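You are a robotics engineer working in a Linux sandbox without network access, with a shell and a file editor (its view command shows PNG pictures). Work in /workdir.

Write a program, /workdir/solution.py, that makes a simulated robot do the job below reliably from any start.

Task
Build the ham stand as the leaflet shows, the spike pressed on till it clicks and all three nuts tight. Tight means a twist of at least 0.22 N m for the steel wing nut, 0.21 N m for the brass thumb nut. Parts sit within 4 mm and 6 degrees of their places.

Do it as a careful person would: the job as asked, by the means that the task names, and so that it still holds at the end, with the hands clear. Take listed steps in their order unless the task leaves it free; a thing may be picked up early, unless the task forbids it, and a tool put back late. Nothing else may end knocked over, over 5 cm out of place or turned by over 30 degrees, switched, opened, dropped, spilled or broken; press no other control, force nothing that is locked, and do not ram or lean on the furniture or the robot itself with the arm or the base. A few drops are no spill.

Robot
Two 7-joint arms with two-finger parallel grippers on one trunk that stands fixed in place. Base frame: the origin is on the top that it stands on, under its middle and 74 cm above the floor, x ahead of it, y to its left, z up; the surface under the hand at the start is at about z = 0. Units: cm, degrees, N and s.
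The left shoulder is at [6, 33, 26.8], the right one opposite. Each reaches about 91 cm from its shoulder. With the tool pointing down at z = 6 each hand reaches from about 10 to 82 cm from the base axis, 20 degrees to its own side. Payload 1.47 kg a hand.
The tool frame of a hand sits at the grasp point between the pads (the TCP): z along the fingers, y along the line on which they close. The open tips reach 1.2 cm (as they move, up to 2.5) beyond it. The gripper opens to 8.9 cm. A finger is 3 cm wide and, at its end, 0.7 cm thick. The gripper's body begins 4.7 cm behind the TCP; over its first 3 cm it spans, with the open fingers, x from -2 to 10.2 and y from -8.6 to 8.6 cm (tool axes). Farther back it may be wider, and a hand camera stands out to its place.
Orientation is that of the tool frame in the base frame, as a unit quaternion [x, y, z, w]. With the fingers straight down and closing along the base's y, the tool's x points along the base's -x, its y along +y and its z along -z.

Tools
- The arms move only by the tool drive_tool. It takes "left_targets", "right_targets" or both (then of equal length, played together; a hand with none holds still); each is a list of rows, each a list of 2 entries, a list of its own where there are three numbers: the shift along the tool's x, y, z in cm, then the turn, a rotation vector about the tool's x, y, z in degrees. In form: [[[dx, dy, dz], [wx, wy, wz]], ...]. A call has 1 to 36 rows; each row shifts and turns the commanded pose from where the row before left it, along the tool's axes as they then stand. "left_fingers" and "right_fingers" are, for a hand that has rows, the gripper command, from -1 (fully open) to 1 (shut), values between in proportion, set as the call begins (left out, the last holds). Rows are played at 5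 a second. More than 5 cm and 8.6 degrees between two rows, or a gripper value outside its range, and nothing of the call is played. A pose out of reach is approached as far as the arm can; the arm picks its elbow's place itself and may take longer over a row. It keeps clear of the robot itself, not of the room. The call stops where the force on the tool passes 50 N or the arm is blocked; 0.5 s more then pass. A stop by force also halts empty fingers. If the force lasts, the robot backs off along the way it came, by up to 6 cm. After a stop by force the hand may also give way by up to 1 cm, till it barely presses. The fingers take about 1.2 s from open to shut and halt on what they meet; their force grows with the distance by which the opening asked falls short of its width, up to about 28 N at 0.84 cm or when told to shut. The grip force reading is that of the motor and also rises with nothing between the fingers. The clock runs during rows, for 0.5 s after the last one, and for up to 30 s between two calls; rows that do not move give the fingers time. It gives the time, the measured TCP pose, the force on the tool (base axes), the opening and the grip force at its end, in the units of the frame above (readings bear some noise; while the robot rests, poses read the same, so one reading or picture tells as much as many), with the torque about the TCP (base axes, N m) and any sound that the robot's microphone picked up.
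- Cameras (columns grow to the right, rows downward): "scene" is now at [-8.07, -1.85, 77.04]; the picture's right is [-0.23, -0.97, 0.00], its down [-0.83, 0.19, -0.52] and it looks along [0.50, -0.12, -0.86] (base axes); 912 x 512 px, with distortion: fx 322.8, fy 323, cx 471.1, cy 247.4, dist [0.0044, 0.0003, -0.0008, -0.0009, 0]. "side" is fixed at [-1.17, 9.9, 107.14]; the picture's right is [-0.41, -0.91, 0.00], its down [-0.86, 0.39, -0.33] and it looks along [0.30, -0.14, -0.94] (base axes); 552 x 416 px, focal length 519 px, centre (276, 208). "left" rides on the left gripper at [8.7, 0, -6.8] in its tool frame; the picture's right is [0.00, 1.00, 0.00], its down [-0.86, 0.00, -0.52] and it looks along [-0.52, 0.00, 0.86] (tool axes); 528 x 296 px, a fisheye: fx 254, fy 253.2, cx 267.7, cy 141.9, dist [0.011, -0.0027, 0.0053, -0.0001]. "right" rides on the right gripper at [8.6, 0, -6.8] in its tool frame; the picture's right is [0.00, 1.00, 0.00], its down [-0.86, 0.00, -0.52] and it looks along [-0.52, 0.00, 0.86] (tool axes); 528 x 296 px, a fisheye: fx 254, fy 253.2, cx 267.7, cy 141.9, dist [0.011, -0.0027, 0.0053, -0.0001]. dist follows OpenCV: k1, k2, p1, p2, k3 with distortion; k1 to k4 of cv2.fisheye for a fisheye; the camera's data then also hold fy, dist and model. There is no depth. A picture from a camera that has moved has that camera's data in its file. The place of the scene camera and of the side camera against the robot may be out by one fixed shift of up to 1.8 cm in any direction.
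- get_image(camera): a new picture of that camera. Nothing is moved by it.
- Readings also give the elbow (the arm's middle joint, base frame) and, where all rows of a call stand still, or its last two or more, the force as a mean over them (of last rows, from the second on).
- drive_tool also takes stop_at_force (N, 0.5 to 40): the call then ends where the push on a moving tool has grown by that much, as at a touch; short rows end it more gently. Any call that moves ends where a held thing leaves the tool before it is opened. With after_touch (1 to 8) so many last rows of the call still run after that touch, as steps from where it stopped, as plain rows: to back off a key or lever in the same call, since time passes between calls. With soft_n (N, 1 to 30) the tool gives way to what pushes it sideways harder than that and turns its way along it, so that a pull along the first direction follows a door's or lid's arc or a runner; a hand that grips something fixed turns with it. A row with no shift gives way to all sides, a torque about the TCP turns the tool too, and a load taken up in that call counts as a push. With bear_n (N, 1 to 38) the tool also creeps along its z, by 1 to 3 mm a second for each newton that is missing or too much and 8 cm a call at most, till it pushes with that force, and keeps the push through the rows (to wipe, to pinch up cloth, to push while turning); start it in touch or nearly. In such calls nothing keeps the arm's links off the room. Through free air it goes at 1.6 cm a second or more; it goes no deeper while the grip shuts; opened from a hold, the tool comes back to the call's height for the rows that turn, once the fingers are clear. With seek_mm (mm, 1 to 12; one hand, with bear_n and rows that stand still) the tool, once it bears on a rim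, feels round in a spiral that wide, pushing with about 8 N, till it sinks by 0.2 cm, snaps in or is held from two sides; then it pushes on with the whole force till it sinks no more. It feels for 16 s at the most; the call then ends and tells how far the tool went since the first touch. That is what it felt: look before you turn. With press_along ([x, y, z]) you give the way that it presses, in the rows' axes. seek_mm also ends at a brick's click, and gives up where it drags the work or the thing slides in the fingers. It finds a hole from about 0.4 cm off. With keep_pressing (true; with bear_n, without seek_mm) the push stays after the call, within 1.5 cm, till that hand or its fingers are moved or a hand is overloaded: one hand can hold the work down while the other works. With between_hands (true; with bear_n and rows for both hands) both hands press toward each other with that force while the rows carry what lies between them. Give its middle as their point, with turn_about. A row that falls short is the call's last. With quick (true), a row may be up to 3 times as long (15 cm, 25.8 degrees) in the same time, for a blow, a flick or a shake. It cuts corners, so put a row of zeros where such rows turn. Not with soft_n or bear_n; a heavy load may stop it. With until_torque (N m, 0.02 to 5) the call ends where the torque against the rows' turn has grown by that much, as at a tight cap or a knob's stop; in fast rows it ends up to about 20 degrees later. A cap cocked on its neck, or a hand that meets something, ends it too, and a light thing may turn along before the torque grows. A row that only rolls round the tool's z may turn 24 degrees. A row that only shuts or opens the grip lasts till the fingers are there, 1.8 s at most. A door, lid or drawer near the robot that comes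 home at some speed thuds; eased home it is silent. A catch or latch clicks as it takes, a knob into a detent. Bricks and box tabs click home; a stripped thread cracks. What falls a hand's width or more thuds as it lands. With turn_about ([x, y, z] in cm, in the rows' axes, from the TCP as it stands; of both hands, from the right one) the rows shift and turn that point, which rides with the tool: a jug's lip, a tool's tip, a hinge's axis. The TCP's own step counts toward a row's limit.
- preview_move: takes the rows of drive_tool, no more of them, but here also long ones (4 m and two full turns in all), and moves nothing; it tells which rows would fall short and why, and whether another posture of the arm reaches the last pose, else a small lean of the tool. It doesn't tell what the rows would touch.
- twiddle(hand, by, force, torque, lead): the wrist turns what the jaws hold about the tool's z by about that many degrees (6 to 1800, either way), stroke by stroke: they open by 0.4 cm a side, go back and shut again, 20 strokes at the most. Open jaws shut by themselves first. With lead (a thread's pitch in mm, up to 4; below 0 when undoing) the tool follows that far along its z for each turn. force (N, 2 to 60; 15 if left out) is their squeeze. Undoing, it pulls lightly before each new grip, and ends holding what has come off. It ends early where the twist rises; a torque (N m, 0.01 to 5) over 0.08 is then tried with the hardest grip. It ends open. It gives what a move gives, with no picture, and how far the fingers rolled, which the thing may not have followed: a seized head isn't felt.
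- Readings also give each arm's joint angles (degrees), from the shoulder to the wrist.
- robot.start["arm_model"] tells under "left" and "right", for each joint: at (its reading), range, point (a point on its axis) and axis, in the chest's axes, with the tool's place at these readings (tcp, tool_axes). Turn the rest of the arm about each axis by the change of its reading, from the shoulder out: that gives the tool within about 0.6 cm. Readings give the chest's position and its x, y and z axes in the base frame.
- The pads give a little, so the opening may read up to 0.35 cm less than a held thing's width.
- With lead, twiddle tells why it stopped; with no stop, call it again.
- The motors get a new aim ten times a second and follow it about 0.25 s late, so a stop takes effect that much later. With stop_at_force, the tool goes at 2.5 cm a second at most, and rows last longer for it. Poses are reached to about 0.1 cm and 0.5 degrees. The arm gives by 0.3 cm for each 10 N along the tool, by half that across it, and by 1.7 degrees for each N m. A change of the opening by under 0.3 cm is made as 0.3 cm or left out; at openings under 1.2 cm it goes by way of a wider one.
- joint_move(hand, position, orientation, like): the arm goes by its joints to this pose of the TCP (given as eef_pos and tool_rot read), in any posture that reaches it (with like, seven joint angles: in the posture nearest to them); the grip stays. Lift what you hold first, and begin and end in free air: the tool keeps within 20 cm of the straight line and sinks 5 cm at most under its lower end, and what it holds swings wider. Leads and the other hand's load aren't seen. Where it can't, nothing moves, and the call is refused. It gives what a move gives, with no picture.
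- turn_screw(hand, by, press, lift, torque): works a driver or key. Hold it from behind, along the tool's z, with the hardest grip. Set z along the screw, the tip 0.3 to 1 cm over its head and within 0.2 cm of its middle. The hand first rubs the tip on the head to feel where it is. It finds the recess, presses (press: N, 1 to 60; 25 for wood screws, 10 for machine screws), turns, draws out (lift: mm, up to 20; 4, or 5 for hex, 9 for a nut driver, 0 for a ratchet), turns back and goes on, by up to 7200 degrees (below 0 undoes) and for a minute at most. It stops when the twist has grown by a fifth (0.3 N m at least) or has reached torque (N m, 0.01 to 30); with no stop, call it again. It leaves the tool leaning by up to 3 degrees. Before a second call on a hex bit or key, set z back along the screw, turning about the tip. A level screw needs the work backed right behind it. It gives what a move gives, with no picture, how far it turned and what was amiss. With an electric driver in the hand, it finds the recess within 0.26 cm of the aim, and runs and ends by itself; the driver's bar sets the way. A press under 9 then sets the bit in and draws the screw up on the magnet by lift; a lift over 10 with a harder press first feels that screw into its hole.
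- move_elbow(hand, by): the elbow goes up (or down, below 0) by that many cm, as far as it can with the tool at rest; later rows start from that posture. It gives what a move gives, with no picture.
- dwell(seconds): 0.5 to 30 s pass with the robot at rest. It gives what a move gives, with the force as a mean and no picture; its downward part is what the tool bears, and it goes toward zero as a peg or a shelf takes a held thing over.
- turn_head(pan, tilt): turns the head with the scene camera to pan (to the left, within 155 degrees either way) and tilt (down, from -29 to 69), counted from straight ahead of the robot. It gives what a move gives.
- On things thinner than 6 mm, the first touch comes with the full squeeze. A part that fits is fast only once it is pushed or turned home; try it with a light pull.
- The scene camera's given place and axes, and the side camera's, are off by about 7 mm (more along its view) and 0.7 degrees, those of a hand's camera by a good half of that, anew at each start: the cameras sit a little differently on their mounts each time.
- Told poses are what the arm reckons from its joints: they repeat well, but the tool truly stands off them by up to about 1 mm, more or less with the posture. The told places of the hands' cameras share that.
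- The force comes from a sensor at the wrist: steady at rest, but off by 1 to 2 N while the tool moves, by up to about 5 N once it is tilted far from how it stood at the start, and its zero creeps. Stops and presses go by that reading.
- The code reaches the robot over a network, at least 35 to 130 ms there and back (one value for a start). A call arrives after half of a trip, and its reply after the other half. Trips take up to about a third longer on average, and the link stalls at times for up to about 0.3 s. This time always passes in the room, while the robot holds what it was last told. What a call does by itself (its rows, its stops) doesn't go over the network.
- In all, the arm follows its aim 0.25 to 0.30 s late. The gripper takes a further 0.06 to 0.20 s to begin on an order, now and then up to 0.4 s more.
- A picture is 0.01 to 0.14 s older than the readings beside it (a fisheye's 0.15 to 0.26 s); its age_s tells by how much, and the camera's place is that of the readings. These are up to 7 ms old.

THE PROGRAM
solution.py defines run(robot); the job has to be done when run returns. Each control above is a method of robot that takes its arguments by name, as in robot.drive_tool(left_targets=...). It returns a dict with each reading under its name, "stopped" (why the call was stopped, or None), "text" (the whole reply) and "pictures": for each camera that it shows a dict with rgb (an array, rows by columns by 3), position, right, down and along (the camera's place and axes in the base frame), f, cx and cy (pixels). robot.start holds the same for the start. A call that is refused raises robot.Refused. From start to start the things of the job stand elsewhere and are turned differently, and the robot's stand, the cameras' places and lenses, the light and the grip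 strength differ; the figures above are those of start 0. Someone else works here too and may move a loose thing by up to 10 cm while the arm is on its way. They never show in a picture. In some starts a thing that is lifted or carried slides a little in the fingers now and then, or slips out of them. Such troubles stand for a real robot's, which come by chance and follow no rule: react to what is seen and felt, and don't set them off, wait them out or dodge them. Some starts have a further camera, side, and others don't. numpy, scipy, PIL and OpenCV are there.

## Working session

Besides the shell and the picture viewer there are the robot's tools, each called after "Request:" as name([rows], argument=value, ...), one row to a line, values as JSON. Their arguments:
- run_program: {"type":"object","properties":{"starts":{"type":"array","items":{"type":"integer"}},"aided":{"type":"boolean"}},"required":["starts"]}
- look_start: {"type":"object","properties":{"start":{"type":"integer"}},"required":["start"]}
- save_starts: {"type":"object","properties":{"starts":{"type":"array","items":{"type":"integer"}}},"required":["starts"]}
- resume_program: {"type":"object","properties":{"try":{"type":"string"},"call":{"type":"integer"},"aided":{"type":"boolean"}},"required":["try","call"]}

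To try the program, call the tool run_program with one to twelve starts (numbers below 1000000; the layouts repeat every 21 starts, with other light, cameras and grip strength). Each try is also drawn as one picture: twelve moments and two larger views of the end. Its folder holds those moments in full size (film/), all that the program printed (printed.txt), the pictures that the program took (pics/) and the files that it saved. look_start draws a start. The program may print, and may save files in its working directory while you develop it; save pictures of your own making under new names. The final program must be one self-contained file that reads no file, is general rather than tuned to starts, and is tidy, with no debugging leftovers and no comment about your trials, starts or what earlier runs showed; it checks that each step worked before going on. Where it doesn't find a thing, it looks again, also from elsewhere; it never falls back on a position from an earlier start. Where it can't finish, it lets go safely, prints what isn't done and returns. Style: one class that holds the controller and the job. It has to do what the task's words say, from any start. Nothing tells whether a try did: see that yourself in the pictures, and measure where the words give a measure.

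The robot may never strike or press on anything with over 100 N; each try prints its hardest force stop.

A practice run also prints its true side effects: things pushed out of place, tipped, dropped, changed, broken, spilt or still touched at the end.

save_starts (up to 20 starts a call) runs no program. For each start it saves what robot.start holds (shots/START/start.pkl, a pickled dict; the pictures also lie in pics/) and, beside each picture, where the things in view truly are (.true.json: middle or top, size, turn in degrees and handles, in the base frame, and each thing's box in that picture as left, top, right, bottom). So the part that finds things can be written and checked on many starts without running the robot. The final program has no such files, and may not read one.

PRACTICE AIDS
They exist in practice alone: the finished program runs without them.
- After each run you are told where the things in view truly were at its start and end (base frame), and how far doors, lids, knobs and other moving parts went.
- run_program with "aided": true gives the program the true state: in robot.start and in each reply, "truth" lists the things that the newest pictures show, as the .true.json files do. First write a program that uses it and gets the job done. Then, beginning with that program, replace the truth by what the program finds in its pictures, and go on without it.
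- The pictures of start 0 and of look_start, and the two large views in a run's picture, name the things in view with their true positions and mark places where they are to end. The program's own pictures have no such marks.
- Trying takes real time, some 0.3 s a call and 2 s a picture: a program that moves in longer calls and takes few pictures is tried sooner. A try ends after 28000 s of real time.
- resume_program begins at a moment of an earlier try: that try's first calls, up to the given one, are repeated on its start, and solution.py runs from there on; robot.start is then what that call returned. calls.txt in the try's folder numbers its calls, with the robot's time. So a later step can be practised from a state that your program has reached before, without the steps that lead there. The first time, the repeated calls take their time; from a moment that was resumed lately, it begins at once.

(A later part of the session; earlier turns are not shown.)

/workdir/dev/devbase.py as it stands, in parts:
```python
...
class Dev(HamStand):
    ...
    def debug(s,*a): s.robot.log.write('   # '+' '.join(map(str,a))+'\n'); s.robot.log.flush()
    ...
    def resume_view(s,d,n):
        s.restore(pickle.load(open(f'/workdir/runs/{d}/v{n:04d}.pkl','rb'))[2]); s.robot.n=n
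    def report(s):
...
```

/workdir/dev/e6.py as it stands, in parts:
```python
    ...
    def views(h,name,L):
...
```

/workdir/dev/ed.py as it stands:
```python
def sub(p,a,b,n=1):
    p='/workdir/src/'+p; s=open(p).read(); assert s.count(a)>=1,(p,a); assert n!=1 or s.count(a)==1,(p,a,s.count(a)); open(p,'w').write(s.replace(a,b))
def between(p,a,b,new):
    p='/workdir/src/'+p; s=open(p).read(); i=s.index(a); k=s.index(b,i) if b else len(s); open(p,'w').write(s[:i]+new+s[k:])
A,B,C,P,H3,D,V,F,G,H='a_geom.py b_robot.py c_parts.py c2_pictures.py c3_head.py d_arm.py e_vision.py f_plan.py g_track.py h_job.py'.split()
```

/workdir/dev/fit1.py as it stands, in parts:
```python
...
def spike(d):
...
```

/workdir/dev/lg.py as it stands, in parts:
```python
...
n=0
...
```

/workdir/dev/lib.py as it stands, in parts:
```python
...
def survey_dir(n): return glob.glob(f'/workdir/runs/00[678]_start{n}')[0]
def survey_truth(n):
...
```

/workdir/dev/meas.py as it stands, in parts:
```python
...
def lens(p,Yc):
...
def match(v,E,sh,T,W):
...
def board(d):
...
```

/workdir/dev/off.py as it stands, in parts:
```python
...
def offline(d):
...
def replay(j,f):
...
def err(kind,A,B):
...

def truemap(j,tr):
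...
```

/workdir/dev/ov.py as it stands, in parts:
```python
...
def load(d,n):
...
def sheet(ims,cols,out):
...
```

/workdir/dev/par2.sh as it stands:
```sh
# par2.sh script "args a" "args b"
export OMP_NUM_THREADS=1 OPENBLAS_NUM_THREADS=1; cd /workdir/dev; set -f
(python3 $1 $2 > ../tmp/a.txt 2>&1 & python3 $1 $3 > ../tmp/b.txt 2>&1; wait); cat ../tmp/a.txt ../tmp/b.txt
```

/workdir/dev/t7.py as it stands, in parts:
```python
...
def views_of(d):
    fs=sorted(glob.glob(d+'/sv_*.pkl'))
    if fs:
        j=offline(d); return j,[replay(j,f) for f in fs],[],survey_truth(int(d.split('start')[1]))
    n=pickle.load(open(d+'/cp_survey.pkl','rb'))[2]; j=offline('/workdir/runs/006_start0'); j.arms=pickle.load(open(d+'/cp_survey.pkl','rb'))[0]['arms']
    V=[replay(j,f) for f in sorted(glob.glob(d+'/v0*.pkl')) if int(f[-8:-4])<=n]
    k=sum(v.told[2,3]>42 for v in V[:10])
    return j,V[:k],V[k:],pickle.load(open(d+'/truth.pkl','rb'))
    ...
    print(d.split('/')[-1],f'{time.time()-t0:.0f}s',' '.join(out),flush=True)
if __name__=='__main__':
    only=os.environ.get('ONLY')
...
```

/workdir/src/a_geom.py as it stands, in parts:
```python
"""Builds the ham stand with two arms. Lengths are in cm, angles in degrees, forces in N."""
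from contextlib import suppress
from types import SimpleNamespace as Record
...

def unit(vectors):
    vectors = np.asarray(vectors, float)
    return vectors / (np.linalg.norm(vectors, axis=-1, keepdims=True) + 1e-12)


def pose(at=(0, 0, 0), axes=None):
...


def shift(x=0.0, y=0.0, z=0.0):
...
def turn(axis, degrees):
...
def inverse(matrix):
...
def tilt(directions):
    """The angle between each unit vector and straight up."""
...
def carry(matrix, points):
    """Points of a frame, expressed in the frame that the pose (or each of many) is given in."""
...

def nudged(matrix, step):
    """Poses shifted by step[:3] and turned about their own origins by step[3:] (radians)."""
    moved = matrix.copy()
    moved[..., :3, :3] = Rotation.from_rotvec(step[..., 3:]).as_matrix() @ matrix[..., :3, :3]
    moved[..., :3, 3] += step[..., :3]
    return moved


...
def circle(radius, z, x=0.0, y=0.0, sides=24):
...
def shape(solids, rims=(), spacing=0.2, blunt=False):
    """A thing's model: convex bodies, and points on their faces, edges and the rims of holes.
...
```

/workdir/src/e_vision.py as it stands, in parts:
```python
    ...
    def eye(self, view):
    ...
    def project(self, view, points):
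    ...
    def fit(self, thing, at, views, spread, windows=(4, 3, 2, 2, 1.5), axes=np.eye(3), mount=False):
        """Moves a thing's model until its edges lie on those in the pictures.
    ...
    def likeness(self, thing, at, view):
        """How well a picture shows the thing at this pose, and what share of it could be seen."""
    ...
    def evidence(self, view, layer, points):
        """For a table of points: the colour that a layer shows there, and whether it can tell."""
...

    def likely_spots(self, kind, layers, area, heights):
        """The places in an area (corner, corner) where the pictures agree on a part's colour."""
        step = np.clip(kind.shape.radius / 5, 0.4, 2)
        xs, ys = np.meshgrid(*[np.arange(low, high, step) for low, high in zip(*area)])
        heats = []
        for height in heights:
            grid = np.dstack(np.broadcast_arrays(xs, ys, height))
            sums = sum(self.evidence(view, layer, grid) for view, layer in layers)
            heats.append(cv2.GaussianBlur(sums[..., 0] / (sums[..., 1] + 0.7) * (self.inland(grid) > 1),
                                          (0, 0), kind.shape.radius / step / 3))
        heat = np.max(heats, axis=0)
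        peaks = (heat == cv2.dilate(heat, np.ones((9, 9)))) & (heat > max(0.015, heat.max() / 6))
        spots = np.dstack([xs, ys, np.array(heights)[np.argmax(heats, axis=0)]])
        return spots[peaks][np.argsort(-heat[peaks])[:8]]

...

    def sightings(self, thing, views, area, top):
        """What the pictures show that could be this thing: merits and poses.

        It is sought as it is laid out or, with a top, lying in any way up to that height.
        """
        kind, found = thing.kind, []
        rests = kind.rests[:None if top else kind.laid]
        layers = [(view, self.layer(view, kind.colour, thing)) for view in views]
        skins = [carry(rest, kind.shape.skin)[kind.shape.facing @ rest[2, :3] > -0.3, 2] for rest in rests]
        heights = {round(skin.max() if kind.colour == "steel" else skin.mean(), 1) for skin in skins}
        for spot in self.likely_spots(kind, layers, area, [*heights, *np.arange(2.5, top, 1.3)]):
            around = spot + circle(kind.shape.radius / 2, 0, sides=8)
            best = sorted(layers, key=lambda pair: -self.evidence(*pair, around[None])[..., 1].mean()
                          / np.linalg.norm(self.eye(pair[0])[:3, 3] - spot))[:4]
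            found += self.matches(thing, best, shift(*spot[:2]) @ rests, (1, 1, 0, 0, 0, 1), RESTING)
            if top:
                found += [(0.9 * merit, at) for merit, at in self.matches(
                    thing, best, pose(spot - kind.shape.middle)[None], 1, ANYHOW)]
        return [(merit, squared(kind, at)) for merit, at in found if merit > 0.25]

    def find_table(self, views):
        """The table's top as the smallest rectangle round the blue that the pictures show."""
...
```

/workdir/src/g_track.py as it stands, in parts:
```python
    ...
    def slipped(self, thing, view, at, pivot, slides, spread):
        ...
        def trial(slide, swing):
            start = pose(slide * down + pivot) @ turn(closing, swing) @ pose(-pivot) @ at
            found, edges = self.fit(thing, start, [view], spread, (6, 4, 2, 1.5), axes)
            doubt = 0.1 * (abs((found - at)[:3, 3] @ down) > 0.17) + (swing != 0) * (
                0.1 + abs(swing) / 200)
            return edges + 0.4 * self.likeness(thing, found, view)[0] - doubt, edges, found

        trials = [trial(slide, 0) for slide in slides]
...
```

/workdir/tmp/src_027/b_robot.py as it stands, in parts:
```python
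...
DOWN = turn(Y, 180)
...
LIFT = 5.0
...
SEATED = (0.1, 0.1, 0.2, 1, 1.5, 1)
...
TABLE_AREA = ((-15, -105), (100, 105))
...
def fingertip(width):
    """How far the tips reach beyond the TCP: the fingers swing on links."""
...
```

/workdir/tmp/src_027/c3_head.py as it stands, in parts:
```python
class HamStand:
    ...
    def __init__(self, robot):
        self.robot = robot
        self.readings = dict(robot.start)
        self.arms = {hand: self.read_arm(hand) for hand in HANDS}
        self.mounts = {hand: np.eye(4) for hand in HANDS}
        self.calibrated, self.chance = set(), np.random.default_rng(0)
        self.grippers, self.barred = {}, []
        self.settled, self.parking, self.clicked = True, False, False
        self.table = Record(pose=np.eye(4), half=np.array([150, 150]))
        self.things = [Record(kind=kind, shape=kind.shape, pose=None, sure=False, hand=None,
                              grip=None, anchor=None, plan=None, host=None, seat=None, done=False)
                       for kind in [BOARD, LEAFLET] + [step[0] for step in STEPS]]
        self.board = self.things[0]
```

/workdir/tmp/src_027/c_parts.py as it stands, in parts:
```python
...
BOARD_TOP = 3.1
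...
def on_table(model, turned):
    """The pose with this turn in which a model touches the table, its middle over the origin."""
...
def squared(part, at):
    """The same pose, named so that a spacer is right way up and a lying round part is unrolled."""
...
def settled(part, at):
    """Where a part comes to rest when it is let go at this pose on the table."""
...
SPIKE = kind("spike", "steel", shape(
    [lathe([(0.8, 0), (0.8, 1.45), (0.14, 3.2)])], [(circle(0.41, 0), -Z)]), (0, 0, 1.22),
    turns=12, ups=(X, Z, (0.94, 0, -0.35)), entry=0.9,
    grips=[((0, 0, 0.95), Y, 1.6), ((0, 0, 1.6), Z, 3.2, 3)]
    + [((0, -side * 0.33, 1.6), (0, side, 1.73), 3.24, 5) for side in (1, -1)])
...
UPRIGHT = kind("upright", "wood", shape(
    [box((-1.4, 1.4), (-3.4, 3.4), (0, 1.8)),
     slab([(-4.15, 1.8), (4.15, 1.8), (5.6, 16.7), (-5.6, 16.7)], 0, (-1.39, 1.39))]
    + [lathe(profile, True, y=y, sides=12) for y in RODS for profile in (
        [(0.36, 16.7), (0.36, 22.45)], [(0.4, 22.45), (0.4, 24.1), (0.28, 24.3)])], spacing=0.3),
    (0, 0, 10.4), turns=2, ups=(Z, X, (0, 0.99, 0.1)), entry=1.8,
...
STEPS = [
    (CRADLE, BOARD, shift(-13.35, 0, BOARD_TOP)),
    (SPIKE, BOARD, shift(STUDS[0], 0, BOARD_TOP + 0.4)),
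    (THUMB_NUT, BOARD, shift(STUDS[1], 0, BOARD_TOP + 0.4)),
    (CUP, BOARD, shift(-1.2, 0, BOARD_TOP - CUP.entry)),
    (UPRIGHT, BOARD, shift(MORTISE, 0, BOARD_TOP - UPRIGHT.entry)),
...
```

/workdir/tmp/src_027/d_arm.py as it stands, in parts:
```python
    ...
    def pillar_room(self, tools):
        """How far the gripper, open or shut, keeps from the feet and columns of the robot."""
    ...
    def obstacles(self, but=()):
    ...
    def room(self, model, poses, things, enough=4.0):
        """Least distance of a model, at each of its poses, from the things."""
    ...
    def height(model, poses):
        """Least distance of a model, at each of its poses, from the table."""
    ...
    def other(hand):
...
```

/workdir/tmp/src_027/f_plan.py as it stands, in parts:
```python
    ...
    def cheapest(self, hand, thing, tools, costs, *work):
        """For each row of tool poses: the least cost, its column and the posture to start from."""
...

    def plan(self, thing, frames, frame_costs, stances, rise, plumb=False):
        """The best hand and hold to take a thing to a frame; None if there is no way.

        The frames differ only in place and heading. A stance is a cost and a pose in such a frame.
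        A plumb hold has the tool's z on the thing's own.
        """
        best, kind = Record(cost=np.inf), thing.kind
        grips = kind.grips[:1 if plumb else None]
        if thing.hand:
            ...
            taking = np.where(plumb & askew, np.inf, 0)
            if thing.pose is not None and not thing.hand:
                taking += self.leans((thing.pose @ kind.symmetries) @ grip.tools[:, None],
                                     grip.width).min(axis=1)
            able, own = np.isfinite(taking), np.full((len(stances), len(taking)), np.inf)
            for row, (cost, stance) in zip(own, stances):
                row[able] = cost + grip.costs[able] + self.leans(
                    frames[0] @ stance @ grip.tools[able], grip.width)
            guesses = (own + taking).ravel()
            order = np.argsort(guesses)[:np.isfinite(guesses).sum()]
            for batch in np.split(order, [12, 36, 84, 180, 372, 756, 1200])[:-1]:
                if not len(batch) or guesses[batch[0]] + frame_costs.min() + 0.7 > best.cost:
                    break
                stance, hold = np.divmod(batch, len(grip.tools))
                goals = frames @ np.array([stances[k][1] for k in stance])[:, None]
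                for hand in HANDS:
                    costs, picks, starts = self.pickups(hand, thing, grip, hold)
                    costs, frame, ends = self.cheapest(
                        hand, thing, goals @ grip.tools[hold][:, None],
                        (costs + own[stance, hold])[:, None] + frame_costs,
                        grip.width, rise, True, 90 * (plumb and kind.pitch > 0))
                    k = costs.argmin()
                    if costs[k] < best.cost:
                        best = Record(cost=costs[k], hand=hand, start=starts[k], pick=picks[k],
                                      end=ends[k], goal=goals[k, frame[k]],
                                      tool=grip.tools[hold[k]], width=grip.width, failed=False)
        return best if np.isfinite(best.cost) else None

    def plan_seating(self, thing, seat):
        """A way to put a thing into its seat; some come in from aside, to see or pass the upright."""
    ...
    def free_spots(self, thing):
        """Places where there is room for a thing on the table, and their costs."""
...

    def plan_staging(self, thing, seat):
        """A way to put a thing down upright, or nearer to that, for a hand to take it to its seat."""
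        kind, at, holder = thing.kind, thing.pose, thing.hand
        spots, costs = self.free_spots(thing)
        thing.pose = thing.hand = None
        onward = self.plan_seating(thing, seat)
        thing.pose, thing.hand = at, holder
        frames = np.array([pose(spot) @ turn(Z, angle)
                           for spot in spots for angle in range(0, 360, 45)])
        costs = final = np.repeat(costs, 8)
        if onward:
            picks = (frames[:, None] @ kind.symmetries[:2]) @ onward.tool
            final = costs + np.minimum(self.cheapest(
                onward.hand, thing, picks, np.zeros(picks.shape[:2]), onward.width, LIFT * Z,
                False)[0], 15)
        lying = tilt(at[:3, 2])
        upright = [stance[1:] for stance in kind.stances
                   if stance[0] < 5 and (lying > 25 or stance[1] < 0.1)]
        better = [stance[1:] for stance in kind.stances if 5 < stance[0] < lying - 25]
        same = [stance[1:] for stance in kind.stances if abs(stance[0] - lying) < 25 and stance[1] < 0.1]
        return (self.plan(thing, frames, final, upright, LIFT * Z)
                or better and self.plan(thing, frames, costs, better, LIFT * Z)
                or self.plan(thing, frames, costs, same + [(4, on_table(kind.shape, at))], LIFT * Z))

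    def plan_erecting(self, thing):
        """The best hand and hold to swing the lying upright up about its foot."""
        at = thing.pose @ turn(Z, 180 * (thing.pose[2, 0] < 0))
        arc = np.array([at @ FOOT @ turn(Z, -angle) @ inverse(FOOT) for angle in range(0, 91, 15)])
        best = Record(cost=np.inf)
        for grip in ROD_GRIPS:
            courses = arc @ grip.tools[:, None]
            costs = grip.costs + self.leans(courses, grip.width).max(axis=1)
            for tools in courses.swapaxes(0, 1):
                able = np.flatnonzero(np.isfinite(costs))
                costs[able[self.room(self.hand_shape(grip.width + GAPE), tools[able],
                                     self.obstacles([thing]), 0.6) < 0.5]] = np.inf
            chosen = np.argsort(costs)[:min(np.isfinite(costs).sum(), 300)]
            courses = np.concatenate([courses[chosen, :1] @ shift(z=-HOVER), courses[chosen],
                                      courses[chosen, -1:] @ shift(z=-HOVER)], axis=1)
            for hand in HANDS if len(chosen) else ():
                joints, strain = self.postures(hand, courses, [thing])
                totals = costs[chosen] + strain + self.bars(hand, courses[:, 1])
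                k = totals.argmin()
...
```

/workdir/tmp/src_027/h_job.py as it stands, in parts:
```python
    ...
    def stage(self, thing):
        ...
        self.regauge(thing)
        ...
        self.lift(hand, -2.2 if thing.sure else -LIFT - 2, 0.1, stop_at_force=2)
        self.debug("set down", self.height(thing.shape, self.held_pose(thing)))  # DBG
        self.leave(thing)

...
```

View /workdir/tmp/a.png

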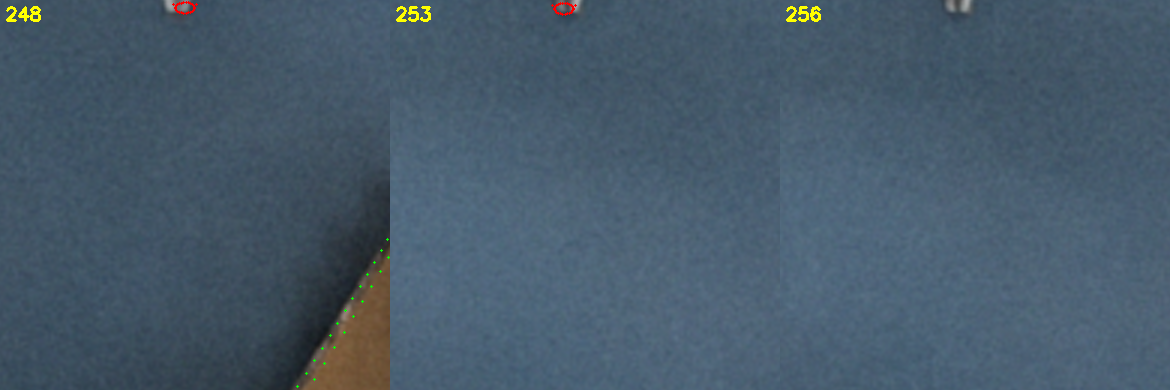

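```bash
cd /workdir/dev; python3 ov.py a.png 3 5 "(75,145,220,300)" 0 027_start23 248 253 256; python3 ov.py b.png 3 5 "(75,145,220,300)" 1 027_start23 248 253 256; python3 -c "
import cv2,numpy as np
a,b=[cv2.imread('/workdir/tmp/'+f) for f in('a.png','b.png')]; cv2.imwrite('/workdir/tmp/c.png',np.vstack([a,b]))"; python3 - <<'E'
import pickle
for n in (243,248,253,256):
    p,rd,st=pickle.load(open(f'/workdir/runs/027_start23/v{n:04d}.pkl','rb'))
    print([ (t['centre'],t.get('size'),t.get('yaw')) for t in st['truth'] if 'spike' in t['name']], rd['left_eef_pos'], rd['left_tool_rot'])
E
```

```text
[([13.3, -5.9, 0.8], [1.6, 1.6, 3.2], -57.0)] [12.82, -5.48, 5.94] [0.867, -0.499, 0.001, -0.002]
[([13.2, -6.0, 5.7], [1.6, 1.6, 3.2], -145.0)] [12.69, -5.31, 7.83] [0.885, -0.466, 0.001, 0.0]
[([30.0, 8.2, 5.8], [1.6, 1.6, 3.2], 1.0)] [30.01, 7.29, 7.93] [0.708, 0.707, -0.001, -0.001]
[([30.0, 8.2, 5.8], [1.6, 1.6, 3.2], 1.0)] [30.01, 7.29, 7.93] [0.708, 0.707, -0.001, -0.001]
```

View /workdir/tmp/c.png

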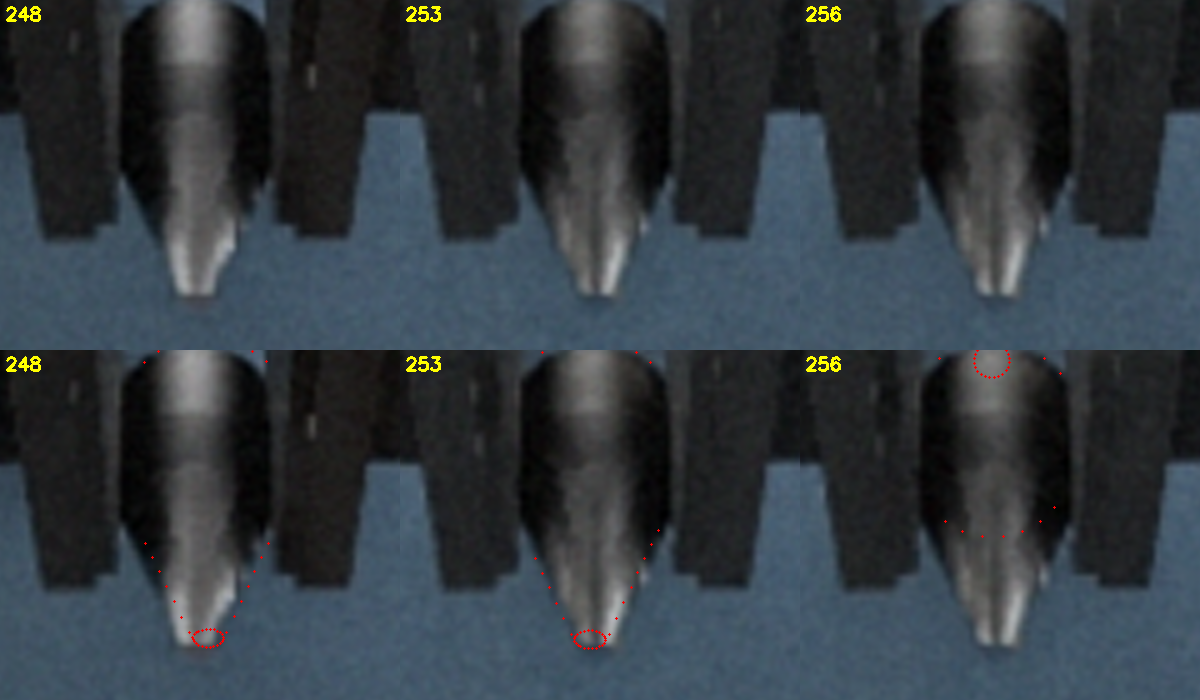

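```bash
cd /workdir/runs; python3 - <<'E'
import re,glob,numpy as np
for f in sorted(glob.glob('02[3-7]*/log.txt')):
    n=0; out=[]
    for l in open(f):
        if not l.startswith('   #'): n=int(l.split()[0]); continue
        m=re.match(r'   # held (.*?) (\d\.\d\d) \[(.*?)\] \[(.*?)\]',l)
        if m:
            d=np.array(m[3].split(),float); a=np.array(m[4].split(),float)
            if np.linalg.norm(a)>3 or np.linalg.norm(d)>.25 or float(m[2])<.5: out.append(f"{n}:{m[1][:3]} {m[2]} d{np.linalg.norm(d):.1f} a{np.linalg.norm(a):.0f}")
    if out: print(f[:11],' | '.join(out[:9]))
E
cat ../dev/t15.py
```

```text
023_start0/ 227:cra 0.83 d1.0 a0 | 232:cra 0.89 d1.0 a0 | 235:cra 0.82 d1.0 a0 | 240:cra 0.84 d1.0 a0
023_start1/ 281:cra 0.86 d0.7 a0 | 286:cra 0.92 d0.7 a0 | 289:cra 0.91 d0.7 a0 | 501:cra 0.97 d0.8 a0
023_start2/ 92:cra 0.88 d1.3 a0 | 98:cra 0.86 d1.3 a0 | 101:cra 0.90 d1.3 a0 | 106:cra 0.89 d1.3 a0 | 124:spi 0.93 d1.1 a0 | 130:spi 0.86 d1.0 a0 | 154:spi 0.94 d1.4 a0 | 159:spi 0.89 d1.4 a0 | 162:spi 0.72 d1.4 a0
023_start3/ 95:cra 0.72 d0.9 a0 | 102:cra 0.68 d0.9 a0 | 105:cra 0.70 d0.9 a0 | 110:cra 0.74 d1.0 a0 | 132:spi 0.67 d1.1 a0 | 138:spi 0.61 d1.0 a0 | 157:spi 0.89 d1.4 a0 | 161:spi 0.85 d1.4 a0 | 180:spi 0.89 d1.4 a0
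023_start4/ 100:cra 0.91 d1.2 a0 | 106:cra 0.90 d1.2 a0 | 109:cra 0.91 d1.2 a0 | 114:cra 0.88 d1.2 a0 | 134:spi 0.81 d1.1 a0 | 139:spi 0.87 d1.0 a0 | 160:spi 0.96 d1.4 a0 | 166:spi 0.77 d1.4 a0 | 169:spi 0.66 d1.4 a0
023_start5/ 89:cra 0.81 d1.3 a0 | 95:cra 0.79 d1.3 a0 | 98:cra 0.86 d1.3 a0 | 103:cra 0.84 d1.3 a0 | 153:spi 0.89 d1.0 a1 | 159:spi 0.80 d1.0 a0 | 181:spi 0.98 d1.4 a0 | 295:spi 0.89 d1.0 a0 | 300:spi 0.76 d1.0 a0
025_start0/ 89:cra 0.82 d1.3 a0 | 95:cra 0.85 d1.3 a0 | 98:cra 0.86 d1.3 a0 | 119:spi 0.93 d1.0 a0 | 125:spi 0.96 d1.0 a0 | 147:spi 0.93 d1.4 a0 | 152:spi 0.82 d1.4 a0 | 155:spi 0.83 d1.4 a0 | 183:bra 1.00 d1.2 a0
025_start1/ 92:cra 0.86 d0.7 a0 | 97:cra 0.93 d0.7 a0 | 100:cra 0.90 d0.7 a0 | 120:spi 0.86 d1.1 a0 | 127:spi 0.98 d1.0 a0 | 149:spi 0.96 d1.2 a0 | 156:spi 0.89 d1.4 a0 | 159:spi 0.89 d1.4 a0 | 214:bra 1.00 d1.3 a0
025_start10 92:cra 0.93 d1.3 a0 | 98:cra 0.94 d1.3 a0 | 101:cra 0.90 d1.3 a0 | 123:spi 0.83 d1.1 a0 | 129:spi 0.78 d1.0 a0 | 154:spi 0.94 d1.4 a0 | 161:spi 0.88 d1.4 a0 | 164:spi 0.74 d1.4 a0 | 194:bra 1.00 d1.2 a0
025_start11 124:cra 0.81 d1.3 a0 | 129:cra 0.81 d1.3 a0 | 132:cra 0.87 d1.3 a0 | 223:spi 0.83 d0.9 a0 | 228:spi 0.70 d1.2 a0 | 249:spi 0.85 d1.1 a0 | 256:spi 0.85 d1.0 a0 | 277:spi 0.96 d1.4 a0 | 286:spi 0.81 d1.4 a0
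025_start2/ 90:cra 0.93 d1.3 a0 | 96:cra 0.85 d1.3 a0 | 99:cra 0.91 d1.3 a0 | 120:spi 0.85 d1.0 a0 | 126:spi 0.98 d1.0 a0 | 147:spi 0.98 d1.4 a0 | 152:spi 0.88 d1.4 a0 | 155:spi 0.82 d1.4 a0 | 216:bra 0.99 d1.2 a0
025_start3/ 115:cra 0.79 d1.2 a0 | 122:cra 0.81 d1.2 a0 | 125:cra 0.87 d1.2 a0 | 148:spi 0.68 d1.1 a0 | 153:spi 0.74 d1.0 a0 | 177:spi 0.73 d1.0 a0 | 183:spi 0.57 d1.4 a0 | 186:spi 0.61 d1.4 a0 | 215:bra 1.00 d1.3 a0
025_start4/ 90:cra 0.91 d1.2 a0 | 96:cra 0.84 d1.2 a0 | 99:cra 0.90 d1.2 a0 | 122:spi 0.85 d1.2 a0 | 127:spi 0.84 d1.0 a0 | 148:spi 0.93 d1.0 a0 | 155:spi 0.91 d1.4 a0 | 158:spi 0.77 d1.4 a0 | 185:bra 0.98 d1.2 a0
025_start5/ 89:cra 0.80 d1.3 a0 | 95:cra 0.82 d1.3 a0 | 98:cra 0.88 d1.3 a0 | 119:spi 1.00 d1.1 a0 | 125:spi 0.96 d0.9 a0 | 130:spi 0.81 d1.0 a0 | 153:spi 0.98 d1.4 a0 | 158:spi 0.91 d1.4 a0 | 161:spi 0.75 d1.4 a0
025_start6/ 93:cra 0.80 d1.3 a0 | 99:cra 0.86 d1.3 a0 | 102:cra 0.93 d1.3 a0 | 148:spi 0.97 d1.0 a0 | 152:spi 0.95 d1.1 a0 | 172:spi 0.81 d1.1 a0 | 178:spi 0.83 d1.0 a0 | 199:spi 0.93 d1.4 a0 | 205:spi 0.90 d1.4 a0
025_start7/ 90:cra 0.92 d1.2 a0 | 97:cra 0.89 d1.3 a0 | 100:cra 0.93 d1.3 a0 | 121:spi 0.88 d1.1 a0 | 129:spi 0.74 d1.0 a0 | 153:spi 0.96 d1.2 a0 | 158:spi 0.88 d1.4 a0 | 161:spi 0.72 d1.4 a0 | 187:bra 0.98 d1.2 a0
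025_start8/ 82:cra 0.85 d1.3 a0 | 87:cra 0.80 d1.3 a0 | 90:cra 0.81 d1.3 a0 | 111:spi 0.91 d1.0 a0 | 185:spi 0.82 d1.1 a0 | 190:spi 0.70 d1.0 a0
025_start9/ 91:cra 0.83 d1.3 a0 | 97:cra 0.83 d1.3 a0 | 100:cra 0.87 d1.3 a0 | 121:spi 0.90 d1.1 a0 | 127:spi 0.93 d1.0 a0 | 150:spi 0.95 d1.4 a0 | 156:spi 0.89 d1.4 a0 | 159:spi 0.85 d1.4 a0 | 186:bra 1.00 d1.2 a0
026_start12 129:spi 0.92 d0.3 a0
027_start14 450:spi 0.49 d0.0 a0 | 634:dri 0.71 d0.5 a0 | 747:dri 0.70 d0.4 a1
027_start16 122:cra 0.73 d0.3 a3 | 151:spi 0.98 d0.3 a0 | 330:spi 0.41 d0.3 a22 | 331:spi 0.66 d0.1 a6
027_start18 480:spi 0.54 d1.5 a6 | 525:spi 0.52 d0.9 a0 | 529:spi 0.44 d0.0 a0 | 548:spi 0.34 d0.0 a0 | 552:spi 0.39 d0.0 a0 | 571:spi 0.54 d1.1 a0 | 594:spi 0.53 d0.2 a6 | 617:spi 0.55 d0.5 a6
027_start23 253:spi 0.78 d0.8 a60
027_start24 318:spi 0.78 d0.5 a0
# replay of holds with the present regauge and check_host; errors against truth in tool axes
from ov import *
cv2.setNumThreads(1)
KS=[BOARD,LEAFLET]+[s[0] for s in STEPS]; R={}; U={}
for a in sys.argv[1:]:
  for d in sorted(glob.glob('/workdir/runs/'+a)):
    F=sorted(glob.glob(d+'/v*.pkl')); last=None; prev=None; cnt=0
    for f in F:
        p,rd,st=pickle.load(open(f,'rb')); k=[i for i,t in enumerate(st['things']) if t['hand']]; n=int(f[-8:-4])
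        if not k: last=None; prev=n; continue
        k=k[0]
        if last==k and cnt>7: continue
        j,v=load(d,n); th=j.things[k]
        if v.hand!=th.hand or os.environ.get("K","") not in th.kind.name: continue
        if last!=k:
            j0,v0=load(d,prev); t0=j0.things[k]; j0.confirm(t0,v0,RESTING)
            g=[l for l in open(d+'/log.txt') if l.startswith(f'{n-3} ')][0].split('-> ')[1].split(']')[0][1:]
            T=pose(eval(g),v.tool[:3,:3]); e=inverse(T)@t0.pose@th.plan.tool
            anchor=shift(e[0,3],0,e[2,3])@turn(Y,turn_between(np.eye(4),e)[1])@inverse(th.plan.tool); last=k; cnt=0
            if np.linalg.norm(e[:3,3])>.6: anchor=th.grip
        cnt+=1; th.anchor=th.grip=anchor; j.look=lambda h:v; j.regauge(th); moved=th.anchor is not anchor; anchor=th.anchor
        c=carry(v.tool@th.grip,th.shape.middle[None])[0]; tr=[u for u in st['truth'] or [] if TN.get(u['name']) is th.kind]
        if not tr: continue
        u=min(tr,key=lambda u:np.linalg.norm(c-u['centre'])); ax=np.c_[np.cross(v.tool[:3,1],-Z),v.tool[:3,1],-Z]; e=(c-u['centre'])@ax
        R.setdefault(th.kind.name,[]).append(e)
        if moved or not th.sure or np.abs(e).max()>.25: print(d[-7:],n,th.kind.name,'moved'*moved,'UNSURE'*(not th.sure),e.round(2),'swing',turn_between(inverse(th.plan.tool),th.grip).round(0))
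        if k>8 and j.things[6].done and np.linalg.norm((v.tool-j.things[6].pose)[:2,3])<9 and v.tool[2,3]>24:
            try: j.check_host(j.things[6],v)
            except RuntimeError as x: print(d[-7:],n,x); continue
            tu=[u for u in st['truth'] if u['name']=='wooden upright']
            if tu:
                y=RODS[np.argmin([np.linalg.norm(carry(j.things[6].pose,np.array([[0,y,24]]))[0]-c) for y in RODS])]*(th.kind in(SPACER,WING_NUT))
                yaw=[u for u in st['truth'] if u['name']=='ham stand board']
                eu=(carry(j.things[6].pose,np.array([[0,0,24.]]))[0]-np.r_[tu[0]['centre'][:2],25.3])@ax
                U.setdefault(th.kind.name,[]).append(eu-e)
for D in (R,U):
  for k,r in D.items(): r=np.array(r); print(f'{k:16s}{len(r):3d}',np.median(r,0).round(2),r.std(0).round(2),end=' |')
  print()
```

```bash
cd /workdir/dev; python3 - <<'E'
from ed import *
sub(G,'''            return edges + 0.4 * self.likeness(thing, found, view)[0] - doubt, edges, found
''','''            likeness = 0 if thing.kind is SPIKE else self.likeness(thing, found, view)[0]
            return edges + 0.4 * likeness - doubt, edges, found
''')
sub(F,'''            guesses = (own + taking).ravel()
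''','''            own[own > np.sort(own, axis=0)[:2].max(axis=0)] = np.inf
            guesses = (own + taking).ravel()
''')
sub(F,"np.split(order, [12, 36, 84, 180, 372, 756, 1200])[:-1]","np.split(order, [12, 36, 84, 180, 372, 756, 1200, 1700])")
between(F,"    def plan_staging(","    def plan_erecting(",'''    def onward_costs(self, thing, seat, frames):
        """For each frame, what it would cost to pick a thing up from there for its seat."""
        with supposed(thing, pose=None, hand=None):
            onward = self.plan_seating(thing, seat)
            if not onward:
                return 0
            picks = (frames[:, None] @ thing.kind.symmetries[:2]) @ onward.tool
            return np.minimum(self.cheapest(onward.hand, thing, picks, np.zeros(picks.shape[:2]),
                                            onward.width, LIFT * Z, False)[0], 15)

    def makeshift(self, thing):
        """A stance in which a thing goes down as it lies, or as it hangs in an upright hand."""
        if not thing.hand:
            return 4, on_table(thing.shape, thing.pose)
        at = on_table(thing.shape, DOWN @ thing.grip)
        tips = (at @ inverse(thing.grip))[2, 3] - fingertip(1.8)
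        return 8, shift(z=max(0.3 - tips, 0)) @ at

    def plan_staging(self, thing, seat):
        """A way to put a thing down upright for a hand to take it to its seat, or a step to that.

        Frames cost more each time that they have been thought of or used, so that none is clung to.
        """
        spots, costs = self.free_spots(thing)
        frames = np.array([pose(spot) @ turn(Z, angle)
                           for spot in spots for angle in range(0, 360, 45)])
        costs = np.repeat(costs, 8) + sum(3 * alike(frames, frame) for frame in thing.staged)
        final = costs + self.onward_costs(thing, seat, frames)

        def raising():
            tipped = tilt(thing.pose[:3, 2]) > 25
            return self.plan(thing, frames, final, [stance[1:] for stance in thing.kind.stances
                                                    if stance[0] < 5 and (tipped or stance[1] < 0.1)])

        plan, lying, steps = raising(), tilt(thing.pose[:3, 2]), []
        better = [stance[1:] for stance in thing.kind.stances if 5 < stance[0] < lying - 15]
        same = [stance[1:] for stance in thing.kind.stances
                if abs(stance[0] - lying) < 15 and stance[1] < 0.1] + [self.makeshift(thing)]
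        for stances in (better, same):
            for _ in range(4 if stances else 0):
                step = None if plan else self.plan(thing, frames, costs, stances)
                if not step:
                    break
                with supposed(thing, pose=settled(thing.kind, step.goal), hand=None):
                    plan = raising() and step
                steps.append(step)
                costs = costs + 6 * alike(frames, step.frame)
        return plan or next(iter(steps), None)

''')
sub(F,"def plan(self, thing, frames, frame_costs, stances, rise, plumb=False):","def plan(self, thing, frames, frame_costs, stances, rise=LIFT * Z, plumb=False):")
sub(F,"end=ends[k], goal=goals[k, frame[k]],\n","end=ends[k], goal=goals[k, frame[k]], frame=frames[frame[k]],\n")
sub(A,"from contextlib import suppress","from contextlib import contextmanager, suppress")
sub(A,'''def unit(vectors):''','''@contextmanager
def supposed(record, **values):
    """Gives a record other values for a while."""
    kept = {name: getattr(record, name) for name in values}
    vars(record).update(values)
    try:
        yield
    finally:
        vars(record).update(kept)


def unit(vectors):''')
sub(A,'''def nudged(matrix, step):''','''def alike(poses, other):
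    """Which poses lie near another one and are headed much the same way."""
    return ((np.linalg.norm((poses - other)[:, :3, 3], axis=1) < 14)
            & (poses[:, :3, 0] @ other[:3, 0] > 0.6))


def nudged(matrix, step):''')
sub(H3,"grip=None, anchor=None, plan=None, host=None, seat=None, done=False)","grip=None, anchor=None, plan=None, host=None, seat=None, done=False,\n                              staged=[])")
sub(H,'''        self.debug("set down",''','''        thing.staged.append(plan.frame)
        self.debug("set down",''')
E
cat > t32.py <<'E'
# random drops, planned offline: t32.py seed count [kinds]
from off import *
cv2.setNumThreads(1)
def chain(j,th,S,limit=5):
    o=''
    for k in range(limit):
        up=tilt(th.pose[:3,2])<3; p=j.plan_seating(th,S) if up else None
        if p: return o+f'S{p.cost:.0f}'
        if th.kind is UPRIGHT and abs(th.pose[2,0])>.8:
            p=j.plan_erecting(th)
            if p: o+='e'; th.pose=settled(th.kind,p.goal); continue
        p=j.plan_staging(th,S)
        if not p: return o+'!NONE'
        th.staged.append(p.frame); th.pose=settled(th.kind,p.goal); o+=f'{p.cost:.0f}>{tilt(th.pose[:3,2]):.0f} '
    return o+'!LOOP'
if __name__=='__main__':
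  rng=np.random.default_rng(int(sys.argv[1])); cache={}
  steps=[int(k) for k in sys.argv[3].split(',')] if len(sys.argv)>3 else range(13)
  for it in range(int(sys.argv[2])):
    n=int(rng.integers(12)); step=int(rng.choice(steps)); j=offline(survey_dir(n)); truemap(j,survey_truth(n))
    if n not in cache: j.find_table([replay(j,f) for f in sorted(glob.glob(survey_dir(n)+'/sv_*.pkl'))]); cache[n]=j.table
    j.table=cache[n]
    for k,(kind,hk,seat) in enumerate(STEPS[:step+1]):
        host=next(t for t in j.things if t.kind is hk); th=next(t for t in j.things if t.kind is kind and t.host is None); S=host.pose@seat
        if k<step: th.pose=S; th.host=host
    others=j.obstacles([th])
    while True:
        c=th.pose[:3,3]+rng.uniform(0,1.2)*(S[:3,3]-th.pose[:3,3]); c=c+rng.normal(size=3)*5; r=rng.integers(len(kind.rests))
        at=shift(*c[:2])@turn(Z,rng.uniform(0,360))@kind.rests[r]; loc=carry(inverse(j.board.pose),c[None])[0]
        on=abs(loc[0])<20.5 and abs(loc[1])<7
        if on: at=shift(z=BOARD_TOP+.01)@at
        if j.room(th.shape,at[None],others,1)[0]>0 and j.pillar_room(np.array([pose(c*(1,1,0)+Z*200)]))[0]>0 and min(np.linalg.norm(c[:2]-p) for p in [(0,0),(7,33),(7,-33)])>6+th.shape.radius: break
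    th.pose=squared(kind,at); gap=j.room(th.shape,at[None],[t for t in others if not(on and t is j.board)],9)[0]; t0=time.time(); p0=th.pose
    res=chain(j,th,S)
    if '!' in res or res.count('>')>2 or time.time()-t0>25 or os.environ.get('ALL'): print(f"{it} L{n} {step}{kind.name[:3]} rest{r} {'on' if on else 'off'} {loc[:2].round(1)} gap{gap:.1f} {time.time()-t0:.0f}s {res}",flush=True)
    if '!' in res: th.pose=p0; pickle.dump(([t.pose for t in j.things],n,step),open(f'/workdir/tmp/fail_{sys.argv[1]}_{it}.pkl','wb'))
E
time ALL=1 bash par2.sh t32.py "1 14" "2 14"
```

```text
0 L5 6bra rest4 off [29.  4.] gap3.1 20s 10>90 12>0 S5
1 L1 11win rest1 off [43.8  4.2] gap9.0 14s 8>90 9>0 S1
2 L8 12win rest5 off [10.8 23.2] gap9.0 10s 6>90 16>0 S2
3 L5 0cra rest3 off [-32.6  -4.6] gap2.8 24s 22>90 14>0 S0
4 L2 4upr rest1 on [17.9  4.6] gap1.9 2s eS2
5 L1 10cla rest0 off [-25.3  17.8] gap3.3 0s S1
6 L1 4upr rest0 off [22.9  9.4] gap0.8 0s S0
7 L11 2bra rest3 on [-10.8  -3.7] gap0.2 9s 5>0 S0
8 L6 1spi rest0 off [-15.2  19.3] gap0.1 8s 5>90 8>0 S1
9 L9 11win rest4 on [18.5  3.1] gap0.3 10s !NONE
10 L7 11win rest5 off [ 6.8 24. ] gap1.2 4s !NONE
11 L2 7sad rest2 on [6.7 6.7] gap0.5 6s 4>90 4>0 S2
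12 L10 12win rest3 off [22.5  0.4] gap0.2 11s !NONE
13 L0 4upr rest0 off [31.4 17.6] gap6.1 0s S1
0 L10 3dri rest2 off [-31.3   8.2] gap3.3 10s 14>0 S1
1 L8 5bra rest4 on [3.5 5.4] gap1.5 12s 10>90 11>0 S2
2 L8 0cra rest0 on [-16.9  -4.4] gap4.2 0s S1
3 L7 6bra rest3 on [19.9  4.9] gap1.2 6s 5>0 S2
4 L3 1spi rest0 off [-28.7  24.6] gap1.2 7s 5>90 10>0 S1
5 L10 9spa rest0 off [33.7 -8.3] gap9.0 21s S6
6 L1 6bra rest0 off [27.7  3.8] gap4.0 17s S9
7 L8 1spi rest1 off [-26.7 -23.3] gap3.6 0s S1
8 L5 3dri rest0 off [-26.9  -1.3] gap0.8 1s S1
9 L11 2bra rest3 off [-45.4  17.3] gap9.0 6s 6>0 S0
10 L10 2bra rest0 off [-15.8  12.1] gap2.9 2s S0
11 L9 10cla rest2 off [-31.2   7.9] gap4.1 3s 13>0 S1
12 L0 10cla rest2 off [-21.1  15.9] gap3.7 3s 13>0 S1
13 L1 12win rest2 off [11.1 15.1] gap4.3 12s 6>90 8>0 S1
real	2m8.911s
user	3m49.431s
sys	0m2.419s
```

```bash
cd /workdir/dev; python3 lg.py 027_start18 313 331 a | grep pic | tr '\n' ' '; cat > t33.py <<'E'
from ov import *
def speck(rgb):
    s=cv2.GaussianBlur(rgb,(0,0),0.8); m=cv2.medianBlur(s,21).astype(np.float32)
    d=np.linalg.norm(s-m,axis=2)/(m.mean(axis=2)+20)
    return np.clip((d-0.05)/0.08,0,1)
ims=[]
for d,p,ns in (('027_start16',(29.8,53.9,1.6),(179,182,185,189,195,274)),('027_start18',(24.8,-4.1,4.7),(319,322,325,328,331,342))):
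    row=[[],[]]
    for n in ns:
        try: j,v=load('/workdir/runs/'+d,n)
        except Exception: row[0].append(np.zeros((210,210,3),np.uint8)); row[1].append(row[0][-1]); continue
        u=np.clip(j.project(v,np.array([p]))[0].round().astype(int),0,(527,295)); h=35
        for r,im in zip(row,(v.lens['rgb'][...,::-1],np.uint8(255*speck(v.lens['rgb']))[...,None].repeat(3,2))):
            r.append(cv2.resize(np.ascontiguousarray(np.pad(im,((h,h),(h,h),(0,0)))[u[1]:u[1]+2*h,u[0]:u[0]+2*h][::-1,::-1]),None,fx=3,fy=3,interpolation=cv2.INTER_CUBIC))
    ims+=row[0]+row[1]
sheet(ims,6,'/workdir/tmp/a.png')
E
python3 t33.py
```

```text
321 pic r 325 pic r 328 pic r 331 pic r 
```

View /workdir/tmp/a.png

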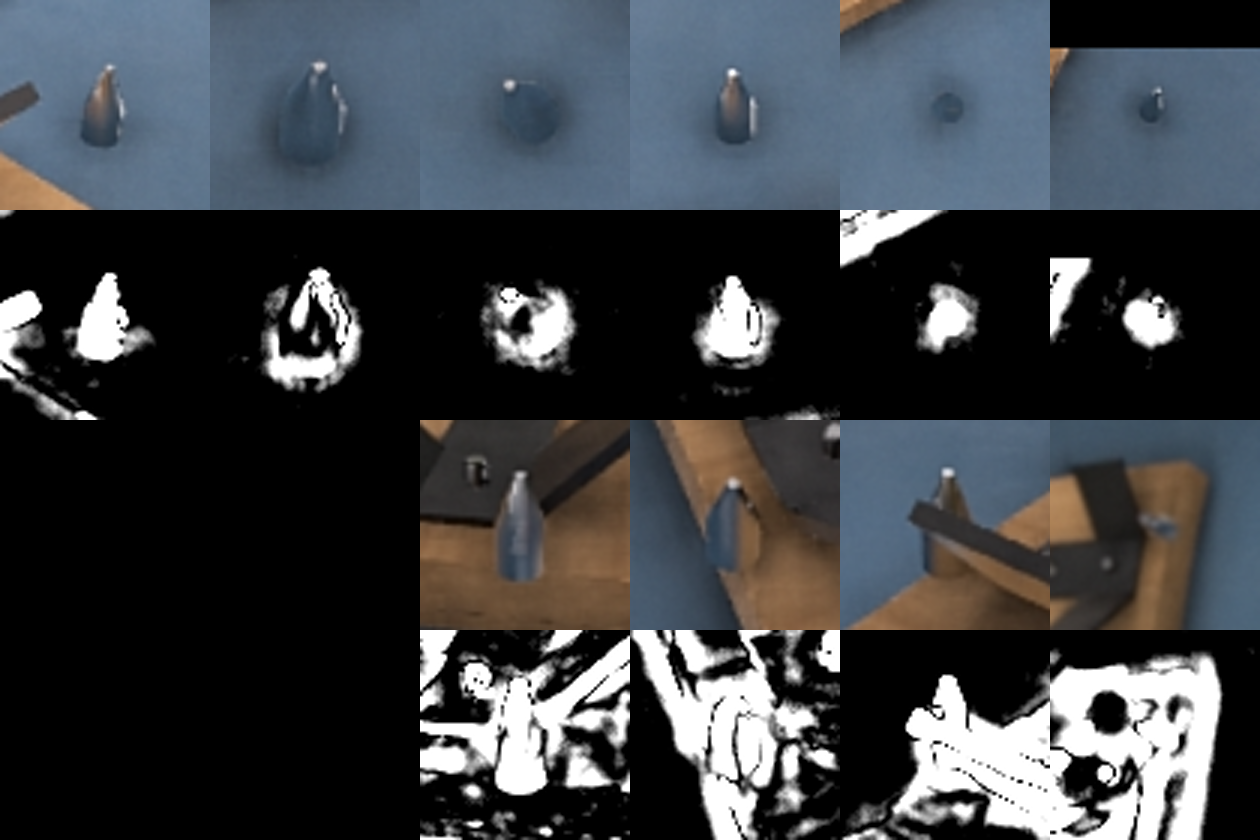

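```bash
cd /workdir/dev; python3 - <<'E'
from ed import *
sub(V,'''    def likely_spots(self, kind, layers, area, heights):
        """The places in an area (corner, corner) where the pictures agree on a part's colour."""
        step = np.clip(kind.shape.radius / 5, 0.4, 2)
''','''    def likely_spots(self, radius, layers, area, heights):
        """The places in an area (corner, corner) where the layers agree on a patch of this size."""
        step = np.clip(radius / 4.5, 0.2, 2)
''')
sub(V,"(0, 0), kind.shape.radius / step / 3))","(0, 0), radius / step / 3))")
sub(V,'''        for spot in self.likely_spots(kind, layers, area, [*heights, *np.arange(2.5, top, 1.3)]):
            around = spot + circle(kind.shape.radius / 2, 0, sides=8)
            best = sorted(layers, key=lambda pair: -self.evidence(*pair, around[None])[..., 1].mean()
                          / np.linalg.norm(self.eye(pair[0])[:3, 3] - spot))[:4]
''','''        heights = [*heights, *np.arange(2.5, top, 1.3)]
        for spot in self.likely_spots(kind.shape.radius, layers, area, heights):
            best = self.best_layers(layers, spot, kind.shape.radius / 2)
''')
sub(V,'''        return [(merit, squared(kind, at)) for merit, at in found if merit > 0.25]
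''','''        if top and kind is SPIKE:
            found += self.standing_spikes(thing, layers, area)
        return [(merit, squared(kind, at)) for merit, at in found if merit > 0.25]

    def standing_spikes(self, spike, layers, area):
        """Sightings of the spike on its base: it mirrors all that is round it but for its flat tip."""
        tip, found = shift(z=spike.shape.corners[:, 2].max()), []
        floors = np.array([0, 1.2, BOARD_TOP, BOARD_TOP + 0.4, BOARD_TOP + 1])
        for spot in self.likely_spots(0.4, layers, area, floors + tip[2, 3]):
            best = self.best_layers(layers, spot, 0.3)
            at, edges = self.fit(spike, pose(spot) @ inverse(tip), [view for view, _ in best], SEATED)
            shown = sum(self.evidence(*pair, carry(at @ tip, circle(0.14, 0)[None])).max(axis=1)[0]
                        for pair in best)
            found.append((np.sqrt(edges * shown[0] / (shown[1] + 0.3)), at))
        return found
''')
sub(V,'''    def sightings(self, thing''','''    def best_layers(self, layers, spot, radius):
        """The few layers that show the surroundings of a spot most freely and closely."""
        around = spot + circle(radius, 0, sides=8)
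        return sorted(layers, key=lambda pair: -self.evidence(*pair, around[None])[..., 1].mean()
                      / np.linalg.norm(self.eye(pair[0])[:3, 3] - spot))[:4]

    def sightings(self, thing''')
E
cat > t34.py <<'E'
# t34.py run kind x,y,z far|close views...
from ov import *
cv2.setNumThreads(1)
def go(d,name,c,far,ns):
    d='/workdir/runs/'+d; j,_=load(d,ns[-1]); th=next(t for t in j.things if t.kind.name==name and not t.done); th.sure=False; c=np.array(c)
    for t in j.things:
        if t is not th and t.pose is not None: t.sure=True
    V=[replay(j,f'{d}/v{n:04d}.pkl') for n in ns]; t0=time.time()
    S=sorted(j.sightings(th,V,TABLE_AREA if far else (c[:2]-16,c[:2]+16),7 if far else 9),key=lambda s:-s[0]); out=[]; seen=[]
    for m,at in S:
        if any(err(th.kind,at,b)[0]<1 and err(th.kind,at,b)[1]<20 for b in seen): continue
        seen.append(at); out.append(f"{m:.2f} d{np.linalg.norm(carry(at,th.shape.middle[None])[0]-c):.1f} t{tilt(at[:3,2]):.0f} h{j.height(th.shape,at):.1f}")
    print(d[-7:],'far' if far else 'close',f'{time.time()-t0:.0f}s',' | '.join(out[:4]),flush=True)
if __name__=='__main__':
  if sys.argv[1]=='a':
    go('027_start16','spike',(29.8,53.9,1.6),0,(179,182,185,189))
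    go('027_start16','spike',(29.8,53.9,1.6),1,(192,195,199,202,205,209,212,215,218,222))
    go('027_start16','spike',(29.8,53.9,1.6),1,(260,263,266,271,274,277,280,283,287))
    go('027_start20','spike',(36.3,42.8,.8),0,[int(f[-8:-4]) for f in sorted(glob.glob('/workdir/runs/027_start20/v*.pkl')) if 183<int(f[-8:-4])<=197])
  else:
    go('027_start18','spike',(24.8,-4.1,4.7),0,(321,325,328,331))
    go('027_start18','spike',(24.8,-4.1,4.7),1,[int(f[-8:-4]) for f in sorted(glob.glob('/workdir/runs/027_start18/v*.pkl')) if 331<int(f[-8:-4])<=366])
E
bash par2.sh t34.py a b
```

```text
start16 close 7s 0.87 d0.1 t0 h-0.0 | 0.57 d15.8 t0 h0.1 | 0.30 d13.5 t1 h1.2 | 0.28 d15.3 t39 h4.8
start16 far 11s 0.61 d77.9 t90 h0.1 | 0.58 d33.9 t0 h-0.0 | 0.57 d47.5 t0 h1.4 | 0.57 d32.7 t1 h-0.1
start16 far 7s 0.71 d0.1 t0 h-0.1 | 0.70 d75.7 t0 h0.2 | 0.67 d77.6 t90 h0.0 | 0.63 d77.8 t104 h0.6
start20 close 8s 0.72 d7.3 t0 h1.2 | 0.71 d0.1 t90 h-0.1 | 0.68 d13.8 t0 h1.3 | 0.65 d15.8 t0 h0.0
start18 close 7s 0.89 d0.1 t0 h3.1 | 0.49 d4.0 t0 h0.0 | 0.35 d2.8 t1 h1.3 | 0.35 d7.1 t0 h-0.0
start18 far 12s 0.64 d5.6 t1 h1.1 | 0.51 d46.6 t0 h1.3 | 0.50 d23.2 t0 h-0.1 | 0.43 d41.9 t0 h4.4
```

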